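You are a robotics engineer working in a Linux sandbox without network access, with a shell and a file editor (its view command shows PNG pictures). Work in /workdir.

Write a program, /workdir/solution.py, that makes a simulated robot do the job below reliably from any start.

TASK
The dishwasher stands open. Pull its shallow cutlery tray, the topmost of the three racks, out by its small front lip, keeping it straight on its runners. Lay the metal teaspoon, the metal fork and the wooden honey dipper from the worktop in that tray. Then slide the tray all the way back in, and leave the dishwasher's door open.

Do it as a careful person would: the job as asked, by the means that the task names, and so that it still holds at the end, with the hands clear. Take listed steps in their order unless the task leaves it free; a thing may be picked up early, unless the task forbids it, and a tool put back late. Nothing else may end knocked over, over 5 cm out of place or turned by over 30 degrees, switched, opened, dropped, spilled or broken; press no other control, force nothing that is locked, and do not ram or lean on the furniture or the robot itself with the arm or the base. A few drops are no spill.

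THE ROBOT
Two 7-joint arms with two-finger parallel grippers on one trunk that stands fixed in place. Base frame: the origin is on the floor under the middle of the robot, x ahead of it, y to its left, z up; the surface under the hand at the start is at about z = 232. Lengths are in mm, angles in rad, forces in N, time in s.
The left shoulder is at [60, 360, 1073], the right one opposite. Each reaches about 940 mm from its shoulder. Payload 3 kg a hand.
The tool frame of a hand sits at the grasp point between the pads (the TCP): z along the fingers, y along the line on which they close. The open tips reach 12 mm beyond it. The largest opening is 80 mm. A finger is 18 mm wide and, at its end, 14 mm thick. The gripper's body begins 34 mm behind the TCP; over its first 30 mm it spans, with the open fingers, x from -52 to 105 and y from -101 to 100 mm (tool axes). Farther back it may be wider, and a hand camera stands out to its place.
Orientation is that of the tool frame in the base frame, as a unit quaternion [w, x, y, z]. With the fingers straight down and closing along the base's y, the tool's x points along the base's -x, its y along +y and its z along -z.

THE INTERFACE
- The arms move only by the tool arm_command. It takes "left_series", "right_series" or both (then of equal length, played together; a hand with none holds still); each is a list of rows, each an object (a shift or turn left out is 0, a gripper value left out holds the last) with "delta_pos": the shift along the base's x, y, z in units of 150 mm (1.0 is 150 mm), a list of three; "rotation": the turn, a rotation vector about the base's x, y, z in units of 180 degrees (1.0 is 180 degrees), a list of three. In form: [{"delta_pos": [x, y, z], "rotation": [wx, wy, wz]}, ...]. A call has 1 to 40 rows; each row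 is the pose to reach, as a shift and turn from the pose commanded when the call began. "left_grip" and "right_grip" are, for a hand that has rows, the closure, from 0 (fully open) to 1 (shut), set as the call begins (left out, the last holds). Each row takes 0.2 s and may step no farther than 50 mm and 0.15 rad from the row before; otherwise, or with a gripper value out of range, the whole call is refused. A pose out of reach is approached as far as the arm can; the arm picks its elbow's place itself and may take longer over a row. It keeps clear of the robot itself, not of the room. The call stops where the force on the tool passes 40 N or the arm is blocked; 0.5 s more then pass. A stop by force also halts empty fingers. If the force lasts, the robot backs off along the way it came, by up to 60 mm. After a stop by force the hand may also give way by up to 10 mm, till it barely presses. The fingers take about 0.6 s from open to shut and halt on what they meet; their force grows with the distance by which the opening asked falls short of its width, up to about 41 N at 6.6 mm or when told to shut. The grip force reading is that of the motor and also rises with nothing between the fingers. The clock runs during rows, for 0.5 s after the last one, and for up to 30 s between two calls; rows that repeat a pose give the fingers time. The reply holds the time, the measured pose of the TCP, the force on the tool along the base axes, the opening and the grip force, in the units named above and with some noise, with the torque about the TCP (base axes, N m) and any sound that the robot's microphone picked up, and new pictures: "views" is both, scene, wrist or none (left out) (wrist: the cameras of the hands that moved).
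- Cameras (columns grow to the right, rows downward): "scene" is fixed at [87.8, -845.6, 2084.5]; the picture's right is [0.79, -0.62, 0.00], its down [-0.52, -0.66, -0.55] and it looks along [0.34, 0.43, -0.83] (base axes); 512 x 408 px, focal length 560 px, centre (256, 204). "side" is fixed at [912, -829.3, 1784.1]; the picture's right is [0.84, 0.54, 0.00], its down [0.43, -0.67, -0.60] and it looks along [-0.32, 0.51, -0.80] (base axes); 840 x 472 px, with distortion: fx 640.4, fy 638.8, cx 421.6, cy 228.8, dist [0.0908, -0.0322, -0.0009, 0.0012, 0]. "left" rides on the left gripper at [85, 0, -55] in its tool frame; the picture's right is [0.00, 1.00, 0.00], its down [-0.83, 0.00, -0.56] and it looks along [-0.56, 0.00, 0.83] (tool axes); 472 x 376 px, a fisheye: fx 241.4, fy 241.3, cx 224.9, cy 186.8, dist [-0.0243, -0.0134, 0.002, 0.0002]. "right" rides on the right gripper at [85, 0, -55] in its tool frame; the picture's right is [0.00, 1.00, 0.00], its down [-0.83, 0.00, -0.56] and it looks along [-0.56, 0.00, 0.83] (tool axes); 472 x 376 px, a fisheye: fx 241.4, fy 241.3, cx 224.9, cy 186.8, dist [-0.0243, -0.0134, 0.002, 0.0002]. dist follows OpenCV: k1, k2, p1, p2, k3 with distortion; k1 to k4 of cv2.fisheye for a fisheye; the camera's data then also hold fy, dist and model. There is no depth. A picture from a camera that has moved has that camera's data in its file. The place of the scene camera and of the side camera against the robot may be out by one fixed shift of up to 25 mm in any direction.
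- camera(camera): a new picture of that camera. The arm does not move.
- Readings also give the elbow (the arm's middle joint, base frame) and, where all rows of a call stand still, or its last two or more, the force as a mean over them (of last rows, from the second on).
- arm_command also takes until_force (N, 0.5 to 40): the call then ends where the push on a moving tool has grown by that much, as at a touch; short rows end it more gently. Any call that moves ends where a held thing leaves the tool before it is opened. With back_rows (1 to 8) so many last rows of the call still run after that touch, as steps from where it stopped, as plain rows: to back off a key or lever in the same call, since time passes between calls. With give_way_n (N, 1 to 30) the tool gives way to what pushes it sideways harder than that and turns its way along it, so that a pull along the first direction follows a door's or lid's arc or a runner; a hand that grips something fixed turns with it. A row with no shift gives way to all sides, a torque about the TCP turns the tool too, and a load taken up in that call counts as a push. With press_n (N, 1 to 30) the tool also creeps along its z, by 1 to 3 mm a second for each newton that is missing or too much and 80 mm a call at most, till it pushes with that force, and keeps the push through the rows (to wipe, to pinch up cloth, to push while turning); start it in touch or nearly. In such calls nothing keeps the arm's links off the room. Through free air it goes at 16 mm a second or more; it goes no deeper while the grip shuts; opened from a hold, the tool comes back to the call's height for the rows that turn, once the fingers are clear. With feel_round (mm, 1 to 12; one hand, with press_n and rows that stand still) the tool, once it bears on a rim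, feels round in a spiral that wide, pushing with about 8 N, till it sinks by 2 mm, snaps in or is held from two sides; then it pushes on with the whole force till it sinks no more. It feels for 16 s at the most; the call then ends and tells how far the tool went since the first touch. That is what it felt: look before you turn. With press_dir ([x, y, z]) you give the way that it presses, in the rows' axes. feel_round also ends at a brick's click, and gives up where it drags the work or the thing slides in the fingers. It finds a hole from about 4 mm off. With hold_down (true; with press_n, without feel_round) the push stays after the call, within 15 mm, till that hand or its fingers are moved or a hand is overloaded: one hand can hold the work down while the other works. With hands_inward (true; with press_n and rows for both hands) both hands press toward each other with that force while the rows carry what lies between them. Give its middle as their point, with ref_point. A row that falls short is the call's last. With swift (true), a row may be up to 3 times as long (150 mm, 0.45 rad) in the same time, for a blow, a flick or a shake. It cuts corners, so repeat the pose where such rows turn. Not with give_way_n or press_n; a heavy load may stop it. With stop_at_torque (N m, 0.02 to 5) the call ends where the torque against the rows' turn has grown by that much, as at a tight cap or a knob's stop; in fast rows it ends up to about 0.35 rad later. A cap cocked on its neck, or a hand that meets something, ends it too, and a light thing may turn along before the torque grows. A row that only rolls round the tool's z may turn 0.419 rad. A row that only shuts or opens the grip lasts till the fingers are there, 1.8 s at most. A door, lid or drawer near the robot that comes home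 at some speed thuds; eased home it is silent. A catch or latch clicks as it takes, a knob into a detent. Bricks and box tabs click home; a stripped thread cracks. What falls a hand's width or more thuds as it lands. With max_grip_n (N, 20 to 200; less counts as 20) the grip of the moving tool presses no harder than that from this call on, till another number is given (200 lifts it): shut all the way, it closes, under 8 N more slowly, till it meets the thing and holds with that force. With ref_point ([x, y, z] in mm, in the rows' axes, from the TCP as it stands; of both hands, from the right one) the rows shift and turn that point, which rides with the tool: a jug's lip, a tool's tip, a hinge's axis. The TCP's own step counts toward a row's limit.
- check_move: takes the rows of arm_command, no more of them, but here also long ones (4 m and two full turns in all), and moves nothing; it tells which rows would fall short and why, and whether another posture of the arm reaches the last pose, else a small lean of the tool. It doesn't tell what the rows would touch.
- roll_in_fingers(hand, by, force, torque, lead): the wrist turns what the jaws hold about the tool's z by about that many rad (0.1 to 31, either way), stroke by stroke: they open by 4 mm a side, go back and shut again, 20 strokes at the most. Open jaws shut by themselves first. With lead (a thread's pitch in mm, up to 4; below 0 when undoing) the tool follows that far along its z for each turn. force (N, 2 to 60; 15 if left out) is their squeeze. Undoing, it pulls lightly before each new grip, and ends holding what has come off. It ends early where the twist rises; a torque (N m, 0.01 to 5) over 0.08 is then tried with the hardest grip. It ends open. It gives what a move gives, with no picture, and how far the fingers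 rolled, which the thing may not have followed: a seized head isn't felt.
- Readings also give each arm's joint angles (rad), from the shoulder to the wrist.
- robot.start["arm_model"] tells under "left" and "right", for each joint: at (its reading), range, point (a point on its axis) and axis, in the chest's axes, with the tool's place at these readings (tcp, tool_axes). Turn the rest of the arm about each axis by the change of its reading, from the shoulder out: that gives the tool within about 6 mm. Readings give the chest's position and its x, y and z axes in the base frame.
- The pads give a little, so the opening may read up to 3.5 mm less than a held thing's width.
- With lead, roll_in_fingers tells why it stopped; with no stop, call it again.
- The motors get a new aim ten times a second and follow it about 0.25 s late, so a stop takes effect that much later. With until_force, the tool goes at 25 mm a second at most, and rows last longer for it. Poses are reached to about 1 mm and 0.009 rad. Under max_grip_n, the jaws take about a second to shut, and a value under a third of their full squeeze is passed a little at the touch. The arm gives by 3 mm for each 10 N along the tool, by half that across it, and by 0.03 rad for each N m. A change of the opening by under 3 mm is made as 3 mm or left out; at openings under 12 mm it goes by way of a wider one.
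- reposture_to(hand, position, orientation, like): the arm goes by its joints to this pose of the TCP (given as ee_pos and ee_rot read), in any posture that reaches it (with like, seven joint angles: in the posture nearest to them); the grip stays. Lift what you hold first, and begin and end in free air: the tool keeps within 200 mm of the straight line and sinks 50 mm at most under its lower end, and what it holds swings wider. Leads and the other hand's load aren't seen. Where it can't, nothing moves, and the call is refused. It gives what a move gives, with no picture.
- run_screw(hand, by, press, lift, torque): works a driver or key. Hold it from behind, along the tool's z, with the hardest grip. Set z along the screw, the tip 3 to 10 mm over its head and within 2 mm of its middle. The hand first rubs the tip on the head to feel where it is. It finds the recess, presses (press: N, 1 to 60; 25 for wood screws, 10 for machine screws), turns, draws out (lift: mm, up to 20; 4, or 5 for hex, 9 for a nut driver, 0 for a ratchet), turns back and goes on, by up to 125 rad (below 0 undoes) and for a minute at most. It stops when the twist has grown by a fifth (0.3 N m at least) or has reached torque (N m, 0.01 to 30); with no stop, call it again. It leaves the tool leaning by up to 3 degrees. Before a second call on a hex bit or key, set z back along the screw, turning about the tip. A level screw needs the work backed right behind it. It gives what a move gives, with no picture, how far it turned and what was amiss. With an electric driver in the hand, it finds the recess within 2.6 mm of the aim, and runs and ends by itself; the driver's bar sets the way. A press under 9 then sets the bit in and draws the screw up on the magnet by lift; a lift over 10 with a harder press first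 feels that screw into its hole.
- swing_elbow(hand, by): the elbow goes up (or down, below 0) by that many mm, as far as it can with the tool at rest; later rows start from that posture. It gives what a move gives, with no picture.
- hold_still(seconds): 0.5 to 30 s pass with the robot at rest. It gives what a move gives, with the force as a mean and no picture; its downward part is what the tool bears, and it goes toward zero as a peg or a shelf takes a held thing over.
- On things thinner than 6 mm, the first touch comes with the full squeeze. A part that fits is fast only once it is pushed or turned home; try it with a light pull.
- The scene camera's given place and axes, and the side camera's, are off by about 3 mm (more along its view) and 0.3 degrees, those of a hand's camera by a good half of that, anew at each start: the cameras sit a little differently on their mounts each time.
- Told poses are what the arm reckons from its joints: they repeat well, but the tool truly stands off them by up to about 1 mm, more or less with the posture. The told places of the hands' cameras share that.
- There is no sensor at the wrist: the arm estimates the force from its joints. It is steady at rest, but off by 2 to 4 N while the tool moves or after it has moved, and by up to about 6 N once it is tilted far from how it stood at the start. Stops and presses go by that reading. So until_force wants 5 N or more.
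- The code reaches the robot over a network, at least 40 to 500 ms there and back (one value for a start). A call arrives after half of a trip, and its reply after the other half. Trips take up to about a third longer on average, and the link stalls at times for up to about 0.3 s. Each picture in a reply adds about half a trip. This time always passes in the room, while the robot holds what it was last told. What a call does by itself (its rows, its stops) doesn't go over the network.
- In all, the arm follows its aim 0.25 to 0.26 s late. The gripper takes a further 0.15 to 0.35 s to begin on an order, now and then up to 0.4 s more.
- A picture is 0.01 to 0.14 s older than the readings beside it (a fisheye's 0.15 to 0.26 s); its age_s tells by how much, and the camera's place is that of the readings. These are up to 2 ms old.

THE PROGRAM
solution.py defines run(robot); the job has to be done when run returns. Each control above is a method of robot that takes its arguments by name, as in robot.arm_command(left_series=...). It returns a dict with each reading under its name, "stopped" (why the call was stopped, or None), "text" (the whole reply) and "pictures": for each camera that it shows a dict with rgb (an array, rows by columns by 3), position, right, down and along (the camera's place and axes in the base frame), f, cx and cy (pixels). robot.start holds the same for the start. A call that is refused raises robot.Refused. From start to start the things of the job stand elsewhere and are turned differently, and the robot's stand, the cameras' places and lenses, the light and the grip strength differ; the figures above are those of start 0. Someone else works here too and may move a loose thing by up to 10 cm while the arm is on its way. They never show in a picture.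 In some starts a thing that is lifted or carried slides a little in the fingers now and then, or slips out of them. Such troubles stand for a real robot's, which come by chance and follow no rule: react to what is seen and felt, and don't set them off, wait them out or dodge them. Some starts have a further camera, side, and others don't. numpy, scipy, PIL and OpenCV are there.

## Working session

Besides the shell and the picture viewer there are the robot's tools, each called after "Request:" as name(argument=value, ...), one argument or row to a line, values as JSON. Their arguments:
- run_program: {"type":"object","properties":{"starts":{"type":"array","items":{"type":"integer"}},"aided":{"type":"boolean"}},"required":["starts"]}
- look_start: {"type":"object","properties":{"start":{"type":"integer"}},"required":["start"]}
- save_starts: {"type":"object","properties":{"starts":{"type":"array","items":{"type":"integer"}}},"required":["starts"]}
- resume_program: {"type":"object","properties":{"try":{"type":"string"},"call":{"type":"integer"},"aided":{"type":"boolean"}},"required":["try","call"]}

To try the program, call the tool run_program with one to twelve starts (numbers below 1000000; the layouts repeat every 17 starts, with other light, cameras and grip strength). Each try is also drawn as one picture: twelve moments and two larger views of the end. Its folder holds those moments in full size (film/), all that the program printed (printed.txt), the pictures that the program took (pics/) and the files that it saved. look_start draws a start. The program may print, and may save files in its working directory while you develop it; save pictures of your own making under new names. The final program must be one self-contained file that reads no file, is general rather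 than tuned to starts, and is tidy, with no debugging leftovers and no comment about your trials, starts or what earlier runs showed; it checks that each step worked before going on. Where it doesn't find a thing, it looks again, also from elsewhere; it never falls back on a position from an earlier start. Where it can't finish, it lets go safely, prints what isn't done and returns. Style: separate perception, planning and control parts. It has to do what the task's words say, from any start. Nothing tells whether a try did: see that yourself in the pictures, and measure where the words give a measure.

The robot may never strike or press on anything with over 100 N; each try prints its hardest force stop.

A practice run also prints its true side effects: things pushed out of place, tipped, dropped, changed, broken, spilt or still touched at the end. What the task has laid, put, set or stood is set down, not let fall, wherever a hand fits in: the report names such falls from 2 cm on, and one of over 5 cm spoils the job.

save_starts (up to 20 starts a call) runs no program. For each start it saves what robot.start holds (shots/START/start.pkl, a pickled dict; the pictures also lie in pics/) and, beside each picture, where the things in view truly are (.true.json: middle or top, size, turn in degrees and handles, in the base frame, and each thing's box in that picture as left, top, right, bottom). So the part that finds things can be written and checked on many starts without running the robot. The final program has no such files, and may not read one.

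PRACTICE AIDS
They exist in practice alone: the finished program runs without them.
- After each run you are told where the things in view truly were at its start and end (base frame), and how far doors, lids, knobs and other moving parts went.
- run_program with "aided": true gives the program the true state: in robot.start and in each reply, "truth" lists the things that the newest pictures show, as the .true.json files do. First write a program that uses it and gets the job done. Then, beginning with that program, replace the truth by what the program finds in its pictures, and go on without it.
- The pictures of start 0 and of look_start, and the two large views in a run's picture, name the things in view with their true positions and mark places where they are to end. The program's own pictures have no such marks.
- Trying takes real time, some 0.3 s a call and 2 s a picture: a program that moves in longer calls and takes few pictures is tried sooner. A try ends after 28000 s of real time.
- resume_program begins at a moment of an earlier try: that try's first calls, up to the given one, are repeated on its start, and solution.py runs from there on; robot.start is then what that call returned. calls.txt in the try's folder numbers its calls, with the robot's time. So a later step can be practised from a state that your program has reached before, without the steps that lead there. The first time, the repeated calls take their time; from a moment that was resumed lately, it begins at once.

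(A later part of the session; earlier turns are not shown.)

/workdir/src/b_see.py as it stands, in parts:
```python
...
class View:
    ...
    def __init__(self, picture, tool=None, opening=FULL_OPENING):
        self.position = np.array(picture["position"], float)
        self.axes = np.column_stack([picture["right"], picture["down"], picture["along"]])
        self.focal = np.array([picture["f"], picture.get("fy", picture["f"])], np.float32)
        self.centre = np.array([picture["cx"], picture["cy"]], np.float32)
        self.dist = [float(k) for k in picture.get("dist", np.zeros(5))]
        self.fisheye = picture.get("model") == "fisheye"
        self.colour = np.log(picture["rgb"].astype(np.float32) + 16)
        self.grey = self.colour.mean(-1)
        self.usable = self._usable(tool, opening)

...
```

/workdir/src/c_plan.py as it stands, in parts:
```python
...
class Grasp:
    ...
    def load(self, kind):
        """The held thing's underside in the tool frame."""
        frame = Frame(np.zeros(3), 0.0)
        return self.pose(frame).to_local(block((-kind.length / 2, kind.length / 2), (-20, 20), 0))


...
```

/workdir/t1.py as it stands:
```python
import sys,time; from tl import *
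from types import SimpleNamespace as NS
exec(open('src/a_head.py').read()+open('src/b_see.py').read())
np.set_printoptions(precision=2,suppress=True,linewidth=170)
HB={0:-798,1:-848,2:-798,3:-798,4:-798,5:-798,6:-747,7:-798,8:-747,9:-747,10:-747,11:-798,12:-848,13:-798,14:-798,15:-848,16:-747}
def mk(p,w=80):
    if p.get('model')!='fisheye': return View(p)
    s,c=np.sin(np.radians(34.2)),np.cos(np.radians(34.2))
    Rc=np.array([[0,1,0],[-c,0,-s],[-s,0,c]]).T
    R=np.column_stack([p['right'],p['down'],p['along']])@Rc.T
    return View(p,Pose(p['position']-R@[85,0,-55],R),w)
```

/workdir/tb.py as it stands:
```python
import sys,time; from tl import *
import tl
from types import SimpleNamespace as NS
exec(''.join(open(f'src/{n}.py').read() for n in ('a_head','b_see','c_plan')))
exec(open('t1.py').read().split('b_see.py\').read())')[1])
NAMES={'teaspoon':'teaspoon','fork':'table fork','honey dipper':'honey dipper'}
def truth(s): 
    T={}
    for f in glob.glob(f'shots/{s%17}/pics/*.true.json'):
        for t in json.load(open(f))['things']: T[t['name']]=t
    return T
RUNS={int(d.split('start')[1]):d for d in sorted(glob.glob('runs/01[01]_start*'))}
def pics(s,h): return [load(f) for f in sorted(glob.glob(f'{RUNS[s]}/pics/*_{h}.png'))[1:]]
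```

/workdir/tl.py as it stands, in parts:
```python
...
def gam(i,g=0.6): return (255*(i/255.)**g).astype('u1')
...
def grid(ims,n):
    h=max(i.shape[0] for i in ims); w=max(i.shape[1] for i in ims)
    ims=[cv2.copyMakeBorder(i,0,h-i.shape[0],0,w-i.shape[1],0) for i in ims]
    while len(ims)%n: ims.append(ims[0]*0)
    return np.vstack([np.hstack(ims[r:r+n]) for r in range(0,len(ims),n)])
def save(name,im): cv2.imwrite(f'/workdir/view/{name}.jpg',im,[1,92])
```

Request:
run_program(
  starts=[35,36,37,38,39,40,41,42],
  aided=true,
)

```text
start 35: the program crashed; ended at 228 s after 99 calls; force stops 0; side effects: none; picture: runs/015_start35/film.png
truly, at the start (base frame, mm): dishwasher cutlery rack middle [969.0, -230.0, 734.0], slid to 0.0 (shut 0.0, open 420.0); teaspoon middle [742.0, 28.0, 901.0], turned 34.0 degrees; table fork middle [735.0, 141.0, 901.0], turned 45.0 degrees; honey dipper middle [629.0, 181.0, 909.0], turned -65.0 degrees
truly, at the end (base frame, mm): dishwasher cutlery rack middle [672.0, -527.0, 734.0], slid to 420.0 (shut 0.0, open 420.0); teaspoon middle [650.0, -502.0, 739.0], turned -45.0 degrees; dishwasher cutlery basket top [673.0, -526.0, 735.0], turned -45.0 degrees; table fork middle [703.0, -264.0, 797.0], turned 135.0 degrees; honey dipper middle [602.0, -559.0, 747.0], turned -45.0 degrees; torx screw middle [824.0, -54.0, 901.0], turned 34.0 degrees; panel clip middle [914.0, 61.0, 903.0], turned 5.0 degrees; torx screw middle [925.0, 3.0, 901.0], turned 106.0 degrees; torx screw middle [934.0, -52.0, 901.0], turned -160.0 degrees; dishwasher filter middle [990.0, 260.0, 956.0], turned -33.0 degrees; stubby orange screwdriver middle [981.0, -45.0, 908.0], turned -37.0 degrees; torx screw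 middle [929.0, -97.0, 901.0], turned -113.0 degrees; driver bit middle [966.0, -78.0, 900.0], turned -17.0 degrees; lower spray arm middle [1079.0, 190.0, 907.0], turned 74.0 degrees; drill chuck middle [1084.0, -127.0, 1097.0], turned to 0.0 degrees (shut 0.0, open 360.0)
truly, parts that move: dishwasher cutlery rack slides from 0 (shut) to 420 (open) mm: 0 at the start, 0 to 420 on the way, 420 at the end; drill direction switch slides from -5 (shut) to 5 (open) mm: 5 at the start, 5 to 5 on the way, 5 at the end; dishwasher upper rack slides from 0 (shut) to 420 (open) mm: 0 at the start, 0 to 0 on the way, 0 at the end; upper spray arm turns from 0 (shut) to 360 (open) degrees: 0 at the start, 0 to 0 on the way, 0 at the end; drill chuck turns from 0 (shut) to 360 (open) degrees: 0 at the start, 0 to 0 on the way, 0 at the end; kitchen tap spout turns from -52 (shut) to 42 (open) degrees: -46 at the start, -46 to -46 on the way, -46 at the end; drill battery catch turns from 0 (shut) to 10 (open) degrees: -0 at the start, -0 to -0 on the way, -0 at the end
TROUBLE the fork slipped out of the fingers
Traceback (most recent call last):
  File "solution.py", line 1124, in run
    job.load_tray()
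    ~~~~~~~~~~~~~^^
  File "solution.py", line 1105, in load_tray
    arm, sighting, grasp = self.next_move()
                           ~~~~~~~~~~~~~~^^
  File "solution.py", line 1063, in next_move
    raise Trouble("what is left lies out of reach")
<run_path>.Trouble: what is left lies out of reach

start 36: the program ran to its end; ended at 408 s after 194 calls; force stops 0; side effects: none; picture: runs/015_start36/film.png
truly, at the start (base frame, mm): dishwasher cutlery rack middle [934.0, -195.0, 734.0], slid to 0.0 (shut 0.0, open 420.0); teaspoon middle [735.0, 55.0, 901.0], turned 27.0 degrees; table fork middle [605.0, 125.0, 901.0], turned 138.0 degrees; honey dipper middle [770.0, 261.0, 909.0], turned -50.0 degrees; torx screw middle [789.0, -19.0, 901.0], turned 34.0 degrees; panel clip middle [878.0, 96.0, 903.0], turned 5.0 degrees; torx screw middle [889.0, 38.0, 901.0], turned 106.0 degrees; torx screw middle [892.0, 10.0, 901.0], turned 153.0 degrees
truly, at the end (base frame, mm): dishwasher cutlery rack middle [934.0, -195.0, 734.0], slid to 0.0 (shut 0.0, open 420.0); teaspoon middle [917.0, -175.0, 739.0], turned -45.0 degrees; table fork middle [865.0, -229.0, 739.0], turned 135.0 degrees; honey dipper middle [806.0, -278.0, 747.0], turned -45.0 degrees
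truly, parts that move: dishwasher cutlery rack slides from 0 (shut) to 420 (open) mm: 0 at the start, 0 to 420 on the way, 0 at the end; drill direction switch slides from -5 (shut) to 5 (open) mm: 5 at the start, 5 to 5 on the way, 5 at the end; dishwasher upper rack slides from 0 (shut) to 420 (open) mm: 0 at the start, 0 to 0 on the way, 0 at the end; upper spray arm turns from 0 (shut) to 360 (open) degrees: 0 at the start, 0 to 0 on the way, 0 at the end; drill chuck turns from 0 (shut) to 360 (open) degrees: 0 at the start, 0 to 0 on the way, 0 at the end; drill battery catch turns from 0 (shut) to 10 (open) degrees: -0 at the start, -0 to -0 on the way, -0 at the end
TROUBLE the fork is not under the hand
TROUBLE the honey dipper is not under the hand
TROUBLE the honey dipper is not under the hand
TROUBLE the honey dipper is not under the hand
TROUBLE the honey dipper is not under the hand

start 37: the program ran to its end; ended at 346 s after 158 calls; force stops 0; side effects: none; picture: runs/015_start37/film.png
truly, at the start (base frame, mm): teaspoon middle [719.0, 72.0, 901.0], turned 62.0 degrees; table fork middle [706.0, 194.0, 901.0], turned -133.0 degrees; honey dipper middle [672.0, 249.0, 909.0], turned -117.0 degrees; panel clip middle [878.0, 97.0, 903.0], turned 5.0 degrees
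truly, at the end (base frame, mm): dishwasher cutlery rack middle [934.0, -194.0, 734.0], slid to 0.0 (shut 0.0, open 420.0); teaspoon middle [910.0, -166.0, 739.0], turned -46.0 degrees; table fork middle [864.0, -227.0, 739.0], turned -45.0 degrees; honey dipper middle [812.0, -281.0, 747.0], turned -46.0 degrees
truly, parts that move: dishwasher cutlery rack slides from 0 (shut) to 420 (open) mm: 0 at the start, 0 to 420 on the way, 0 at the end; dishwasher upper rack slides from 0 (shut) to 420 (open) mm: 0 at the start, 0 to 0 on the way, 0 at the end; upper spray arm turns from 0 (shut) to 360 (open) degrees: 0 at the start, 0 to 0 on the way, 0 at the end; drill chuck turns from 0 (shut) to 360 (open) degrees: 0 at the start, 0 to 0 on the way, 0 at the end; drill battery catch turns from 0 (shut) to 10 (open) degrees: -0 at the start, -0 to -0 on the way, -0 at the end
TROUBLE the fork is not under the hand

start 38: the program ran to its end; ended at 282 s after 120 calls; force stops 0; side effects: none; picture: runs/015_start38/film.png
truly, at the start (base frame, mm): teaspoon middle [790.0, 46.0, 901.0], turned 139.0 degrees; table fork middle [651.0, 165.0, 901.0], turned -137.0 degrees; honey dipper middle [662.0, 272.0, 909.0], turned -127.0 degrees; panel clip middle [878.0, 96.0, 903.0], turned 5.0 degrees; dishwasher filter middle [955.0, 295.0, 956.0], turned -33.0 degrees; stubby orange screwdriver middle [946.0, -10.0, 908.0], turned -37.0 degrees; driver bit middle [931.0, -42.0, 900.0], turned -17.0 degrees
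truly, at the end (base frame, mm): dishwasher cutlery rack middle [934.0, -195.0, 734.0], slid to 0.0 (shut 0.0, open 420.0); teaspoon middle [865.0, -231.0, 739.0], turned 135.0 degrees; table fork middle [918.0, -178.0, 739.0], turned 135.0 degrees; honey dipper middle [812.0, -285.0, 747.0], turned -45.0 degrees
truly, parts that move: dishwasher upper rack slides from 0 (shut) to 420 (open) mm: 0 at the start, 0 to 0 on the way, 0 at the end; dishwasher cutlery rack slides from 0 (shut) to 420 (open) mm: 0 at the start, 0 to 420 on the way, 0 at the end; upper spray arm turns from 0 (shut) to 360 (open) degrees: 0 at the start, 0 to 0 on the way, 0 at the end; drill chuck turns from 0 (shut) to 360 (open) degrees: 0 at the start, 0 to 0 on the way, 0 at the end; drill battery catch turns from 0 (shut) to 10 (open) degrees: -0 at the start, -0 to -0 on the way, -0 at the end

start 39: the program ran to its end; ended at 230 s after 89 calls; force stops 0; side effects: none; picture: runs/015_start39/film.png
truly, at the start (base frame, mm): dishwasher cutlery rack middle [934.0, -195.0, 734.0], slid to 0.0 (shut 0.0, open 420.0); teaspoon middle [741.0, 44.0, 901.0], turned 1.0 degrees; table fork middle [728.0, 174.0, 901.0], turned -141.0 degrees; honey dipper middle [596.0, 210.0, 909.0], turned -72.0 degrees
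truly, at the end (base frame, mm): dishwasher cutlery rack middle [934.0, -194.0, 734.0], slid to 0.0 (shut 0.0, open 420.0); teaspoon middle [918.0, -177.0, 739.0], turned -45.0 degrees; table fork middle [814.0, -284.0, 739.0], turned 135.0 degrees; honey dipper middle [864.0, -230.0, 747.0], turned -45.0 degrees
truly, parts that move: dishwasher cutlery rack slides from 0 (shut) to 420 (open) mm: 0 at the start, 0 to 420 on the way, 0 at the end; drill direction switch slides from -5 (shut) to 5 (open) mm: 5 at the start, 5 to 5 on the way, 5 at the end; dishwasher upper rack slides from 0 (shut) to 420 (open) mm: 0 at the start, 0 to 0 on the way, 0 at the end; upper spray arm turns from 0 (shut) to 360 (open) degrees: 0 at the start, 0 to 0 on the way, 0 at the end; drill chuck turns from 0 (shut) to 360 (open) degrees: 0 at the start, 0 to 0 on the way, 0 at the end; drill battery catch turns from 0 (shut) to 10 (open) degrees: -0 at the start, -0 to -0 on the way, -0 at the end

start 40: the program ran to its end; ended at 276 s after 124 calls; force stops 0; side effects: none; picture: runs/015_start40/film.png
truly, at the start (base frame, mm): teaspoon middle [651.0, 321.0, 901.0], turned -146.0 degrees; table fork middle [665.0, 212.0, 901.0], turned 45.0 degrees; honey dipper middle [562.0, 260.0, 909.0], turned -49.0 degrees; torx screw middle [754.0, 17.0, 901.0], turned 34.0 degrees
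truly, at the end (base frame, mm): dishwasher cutlery rack middle [898.0, -159.0, 734.0], slid to 0.0 (shut 0.0, open 420.0); teaspoon middle [824.0, -192.0, 739.0], turned 135.0 degrees; table fork middle [881.0, -141.0, 739.0], turned -45.0 degrees; honey dipper middle [773.0, -247.0, 747.0], turned -46.0 degrees
truly, parts that move: dishwasher cutlery rack slides from 0 (shut) to 420 (open) mm: 0 at the start, 0 to 420 on the way, 0 at the end; dishwasher upper rack slides from 0 (shut) to 420 (open) mm: 0 at the start, 0 to 0 on the way, 0 at the end; upper spray arm turns from 0 (shut) to 360 (open) degrees: 0 at the start, 0 to 0 on the way, 0 at the end; drill battery catch turns from 0 (shut) to 10 (open) degrees: -0 at the start, -0 to -0 on the way, -0 at the end; drill trigger slides from 0 (shut) to 8 (open) mm: -0 at the start, -0 to -0 on the way, -0 at the end

start 41: the program crashed; ended at 363 s after 155 calls; force stops 0; side effects: none; picture: runs/015_start41/film.png
truly, at the start (base frame, mm): teaspoon middle [834.0, -110.0, 901.0], turned 135.0 degrees; table fork middle [700.0, 177.0, 901.0], turned 45.0 degrees; honey dipper middle [608.0, 186.0, 909.0], turned -128.0 degrees; torx screw middle [789.0, -19.0, 901.0], turned 34.0 degrees; panel clip middle [878.0, 97.0, 903.0], turned 5.0 degrees; torx screw middle [889.0, 38.0, 901.0], turned 106.0 degrees
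truly, at the end (base frame, mm): dishwasher cutlery rack middle [637.0, -492.0, 734.0], slid to 420.0 (shut 0.0, open 420.0); teaspoon middle [900.0, -175.0, 901.0], turned 135.0 degrees; dishwasher cutlery basket top [638.0, -490.0, 735.0], turned -45.0 degrees; table fork middle [565.0, -526.0, 739.0], turned -45.0 degrees; honey dipper middle [615.0, -469.0, 747.0], turned 134.0 degrees; panel clip middle [878.0, 97.0, 903.0], turned 5.0 degrees; torx screw middle [889.0, 38.0, 901.0], turned 106.0 degrees; dishwasher filter middle [955.0, 295.0, 956.0], turned -33.0 degrees; torx screw middle [789.0, -19.0, 901.0], turned 34.0 degrees; torx screw middle [892.0, 10.0, 901.0], turned 153.0 degrees; torx screw middle [899.0, -16.0, 901.0], turned -160.0 degrees; stubby orange screwdriver middle [946.0, -10.0, 908.0], turned -37.0 degrees; torx screw middle [893.0, -62.0, 901.0], turned -113.0 degrees; driver bit middle [931.0, -42.0, 900.0], turned -17.0 degrees; lower spray arm middle [1044.0, 225.0, 907.0], turned 74.0 degrees; drill chuck middle [1049.0, -91.0, 1097.0], turned to 0.0 degrees (shut 0.0, open 360.0)
truly, parts that move: drill direction switch slides from -5 (shut) to 5 (open) mm: 5 at the start, 5 to 5 on the way, 5 at the end; dishwasher cutlery rack slides from 0 (shut) to 420 (open) mm: 0 at the start, 0 to 420 on the way, 420 at the end; dishwasher upper rack slides from 0 (shut) to 420 (open) mm: 0 at the start, 0 to 0 on the way, 0 at the end; upper spray arm turns from 0 (shut) to 360 (open) degrees: 0 at the start, 0 to 0 on the way, -0 at the end; drill chuck turns from 0 (shut) to 360 (open) degrees: 0 at the start, 0 to 0 on the way, 0 at the end; drill battery catch turns from 0 (shut) to 10 (open) degrees: -0 at the start, -0 to -0 on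 the way, -0 at the end; tap lever turns from 0 (shut) to 60 (open) degrees: -0 at the start, -0 to -0 on the way, -0 at the end
TROUBLE the teaspoon is not under the hand
TROUBLE the teaspoon is not under the hand
TROUBLE the teaspoon is not under the hand
TROUBLE the teaspoon is not under the hand
TROUBLE the teaspoon is not under the hand
Traceback (most recent call last):
  File "solution.py", line 1124, in run
    job.load_tray()
    ~~~~~~~~~~~~~^^
  File "solution.py", line 1105, in load_tray
    arm, sighting, grasp = self.next_move()
                           ~~~~~~~~~~~~~~^^
  File "solution.py", line 1063, in next_move
    raise Trouble("what is left lies out of reach")
<run_path>.Trouble: what is left lies out of reach

start 42: the program ran to its end; ended at 212 s after 92 calls; force stops 0; side effects: none; picture: runs/015_start42/film.png
truly, at the start (base frame, mm): dishwasher cutlery rack middle [898.0, -159.0, 734.0], slid to 0.0 (shut 0.0, open 420.0); teaspoon middle [658.0, 120.0, 901.0], turned 46.0 degrees; table fork middle [665.0, 212.0, 901.0], turned 45.0 degrees; honey dipper middle [604.0, 233.0, 909.0], turned -130.0 degrees; panel clip middle [843.0, 132.0, 903.0], turned 5.0 degrees; stubby orange screwdriver middle [910.0, 26.0, 908.0], turned -37.0 degrees; driver bit middle [895.0, -7.0, 900.0], turned -17.0 degrees; drill chuck middle [1013.0, -56.0, 1097.0], turned to 0.0 degrees (shut 0.0, open 360.0); dishwasher filter middle [919.0, 331.0, 956.0], turned -33.0 degrees
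truly, at the end (base frame, mm): dishwasher cutlery rack middle [898.0, -159.0, 734.0], slid to 0.0 (shut 0.0, open 420.0); teaspoon middle [883.0, -140.0, 739.0], turned -45.0 degrees; table fork middle [781.0, -249.0, 739.0], turned -45.0 degrees; honey dipper middle [838.0, -201.0, 747.0], turned 135.0 degrees
truly, parts that move: dishwasher cutlery rack slides from 0 (shut) to 420 (open) mm: 0 at the start, 0 to 420 on the way, 0 at the end; drill chuck turns from 0 (shut) to 360 (open) degrees: 0 at the start, 0 to 0 on the way, 0 at the end; dishwasher upper rack slides from 0 (shut) to 420 (open) mm: 0 at the start, 0 to 0 on the way, 0 at the end; upper spray arm turns from 0 (shut) to 360 (open) degrees: 0 at the start, 0 to 0 on the way, 0 at the end; drill direction switch slides from -5 (shut) to 5 (open) mm: 5 at the start, 5 to 5 on the way, 5 at the end; drill trigger slides from 0 (shut) to 8 (open) mm: -0 at the start, -0 to -0 on the way, -0 at the end; drill battery catch turns from 0 (shut) to 10 (open) degrees: -0 at the start, -0 to -0 on the way, -0 at the end
```

```bash
cd /workdir; for s in 35 41; do echo == $s; grep -v '^down\|^width' runs/015_start$s/log.txt | cut -c1-150 | tail -32; done; for s in 36 37; do echo == $s; grep -B3 -A1 TROUBLE runs/015_start$s/log.txt | cut -c1-130; done
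```

```text
== 35
survey 5 898.4 246.0
seen teaspoon 741,26,898 33 s0.45
seen fork 736,141,898 45 s0.52
seen honey dipper 627,181,898 -63 s0.29
move 1.3 right teaspoon u5 f0 l-8
again teaspoon 744,29,898 33 s0.36 [([742.0, 28.0, 901.0], 34.0, 0)]
again teaspoon 748,32,898 34 s0.35 [([742.0, 28.0, 901.0], 34.0, 0)]
carried None 12.8
set None True -0.1 12.8
again teaspoon 651,-502,736 -45 s0.27 [([650.0, -502.0, 739.0], -45.0, 0)]
move 2.6 right honey dipper u10 f3 l-8
again honey dipper 630,181,898 -64 s0.30 [([629.0, 181.0, 909.0], -65.0, 0)]
again honey dipper 630,180,898 -64 s0.26 [([629.0, 181.0, 909.0], -65.0, 0)]
carried None 6.4
set None True -0.7 6.4
again honey dipper 603,-560,736 -45 s0.12 [([602.0, -559.0, 747.0], -45.0, 0)]
move 4.0 left fork u0 f3 l0
again fork 736,143,898 45 s0.43 [([735.0, 141.0, 901.0], 45.0, 0)]
again fork 736,143,898 45 s0.42 [([735.0, 141.0, 901.0], 45.0, 0)]
carried None 12.8
set None True -0.9 12.8
again fork 686,81,898 135 s0.56 [([687.0, 80.0, 901.0], 135.0, 0)]
move 0.7 right fork u0 f0 l0
again fork 687,81,898 135 s0.39 [([687.0, 80.0, 901.0], 135.0, 0)]
again fork 686,81,898 135 s0.45 [([687.0, 80.0, 901.0], 135.0, 0)]
carried stopped in row 20 (right hand): the held thing left the tool; the commanded pose is now the measured one 0.0
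TROUBLE the fork slipped out of the fingers
truth [([703.0, -264.0, 797.0], 135.0, 0)] hand [ 690. -294.  852.]
survey 5 896.3 246.0
seen fork 1156,51,896 -141 s0.22
move inf right fork None
== 41
again fork 562,-524,735 -45 s0.10 [([565.0, -526.0, 739.0], -45.0, 0)]
move 6.1 right teaspoon u-10 f0 l30
again teaspoon 835,-112,899 130 s0.02 [([900.0, -175.0, 901.0], 135.0, 0)]
TROUBLE the teaspoon is not under the hand
truth [([900.0, -175.0, 901.0], 135.0, 0)] hand [ 838. -116.  974.]
survey 6 898.9 246.0
seen teaspoon 797,535,899 131 s0.21
move 6.2 left teaspoon u5 f3 l0
again teaspoon 772,556,899 128 s0.06 [([900.0, -175.0, 901.0], 135.0, 0)]
TROUBLE the teaspoon is not under the hand
truth [([900.0, -175.0, 901.0], 135.0, 0)] hand [793. 538. 971.]
survey 6 899.1 246.0
seen teaspoon 798,535,899 129 s0.20
move 7.3 left teaspoon u5 f3 l8
again teaspoon 790,542,899 131 s0.04 [([900.0, -175.0, 901.0], 135.0, 0)]
TROUBLE the teaspoon is not under the hand
truth [([900.0, -175.0, 901.0], 135.0, 0)] hand [796. 538. 972.]
survey 6 898.8 246.0
seen teaspoon 799,537,899 129 s0.20
move 7.4 left teaspoon u5 f3 l-8
again teaspoon 797,540,899 130 s0.02 [([900.0, -175.0, 901.0], 135.0, 0)]
TROUBLE the teaspoon is not under the hand
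truth [([900.0, -175.0, 901.0], 135.0, 0)] hand [795. 542. 970.]
survey 6 899.0 246.0
seen teaspoon 798,536,899 132 s0.20
move 7.6 left teaspoon u-10 f3 l0
again teaspoon 787,545,899 132 s0.05 [([900.0, -175.0, 901.0], 135.0, 0)]
TROUBLE the teaspoon is not under the hand
truth [([900.0, -175.0, 901.0], 135.0, 0)] hand [805. 528. 971.]
survey 6 898.8 246.0
seen teaspoon 1181,138,899 -128 s0.22
move inf right teaspoon None
== 36
again teaspoon 619,-471,735 -46 s0.27 [([620.0, -472.0, 739.0], -45.0, 0)]
move 2.9 right fork u0 f0 l0
again fork 608,120,895 135 s0.04 [([578.0, 171.0, 901.0], 138.0, 0)]
TROUBLE the fork is not under the hand
truth [([578.0, 171.0, 901.0], 138.0, 0)] hand [607. 124. 968.]
--
again fork 567,-526,735 135 s0.33 [([568.0, -527.0, 739.0], 135.0, 0)]
move 8.3 left honey dipper u-20 f0 l-15
again honey dipper 778,255,895 -51 s0.03 [([770.0, 261.0, 909.0], -50.0, 0)]
TROUBLE the honey dipper is not under the hand
truth [([770.0, 261.0, 909.0], -50.0, 0)] hand [757. 276. 969.]
--
seen honey dipper 772,259,895 -47 s0.29
move 8.5 left honey dipper u-35 f0 l-8
again honey dipper 775,258,895 -51 s0.03 [([770.0, 261.0, 909.0], -50.0, 0)]
TROUBLE the honey dipper is not under the hand
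truth [([770.0, 261.0, 909.0], -50.0, 0)] hand [747. 286. 968.]
--
seen honey dipper 772,259,896 -47 s0.27
move 9.2 left honey dipper u-52 f0 l-8
again honey dipper 777,256,896 -50 s0.03 [([770.0, 261.0, 909.0], -50.0, 0)]
TROUBLE the honey dipper is not under the hand
truth [([770.0, 261.0, 909.0], -50.0, 0)] hand [736. 298. 968.]
--
seen honey dipper 772,259,895 -48 s0.27
move 7.5 left honey dipper u-20 f0 l-8
again honey dipper 771,264,895 -51 s0.04 [([770.0, 261.0, 909.0], -50.0, 0)]
TROUBLE the honey dipper is not under the hand
truth [([770.0, 261.0, 909.0], -50.0, 0)] hand [757. 275. 969.]
== 37
again fork 689,76,894 -45 s0.65 [([688.0, 80.0, 901.0], -45.0, 0)]
move 0.6 right fork u0 f3 l0
again fork 692,74,894 -48 s0.02 [([751.0, 112.0, 901.0], -40.0, 0)]
TROUBLE the fork is not under the hand
truth [([751.0, 112.0, 901.0], -40.0, 0)] hand [689.  76. 966.]
```

```bash
cd /workdir; cat > lk.py <<'EOF'
from tb import *
def near(run,h,xy,zmax=1100,r=130):
    out=[]
    for f in sorted(glob.glob(f'runs/{run}/pics/*_{h}.png')):
        c=json.load(open(f.replace('.png','.json'))); p=np.array(c['position'])
        if np.linalg.norm(p[:2]-xy)<r and p[2]<zmax: out.append(f)
    return out
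def show(fs,n=3):
    ims=[]
    for f in fs:
        im=gam(cv2.imread(f),.7); cv2.putText(im,f[5:].replace('/pics',''),(0,12),0,.45,(0,255,255)); ims.append(im)
    save('a',tl.grid(ims,n))
EOF
python - <<'EOF'
from lk import *
fs=near('015_start36','left',[760,275]); print(fs)
f2=sorted(glob.glob('runs/015_start35/pics/*_right.png'))[-1:]
f3=sorted(glob.glob('runs/015_start41/pics/*_right.png'))[-2:]
show([fs[0],fs[3],fs[4]]+f2+f3)
EOF
```

```text
['runs/015_start36/pics/108_left.png', 'runs/015_start36/pics/109_left.png', 'runs/015_start36/pics/128_left.png', 'runs/015_start36/pics/129_left.png', 'runs/015_start36/pics/149_left.png', 'runs/015_start36/pics/150_left.png', 'runs/015_start36/pics/169_left.png', 'runs/015_start36/pics/170_left.png', 'runs/015_start36/pics/189_left.png', 'runs/015_start36/pics/192_left.png']
```

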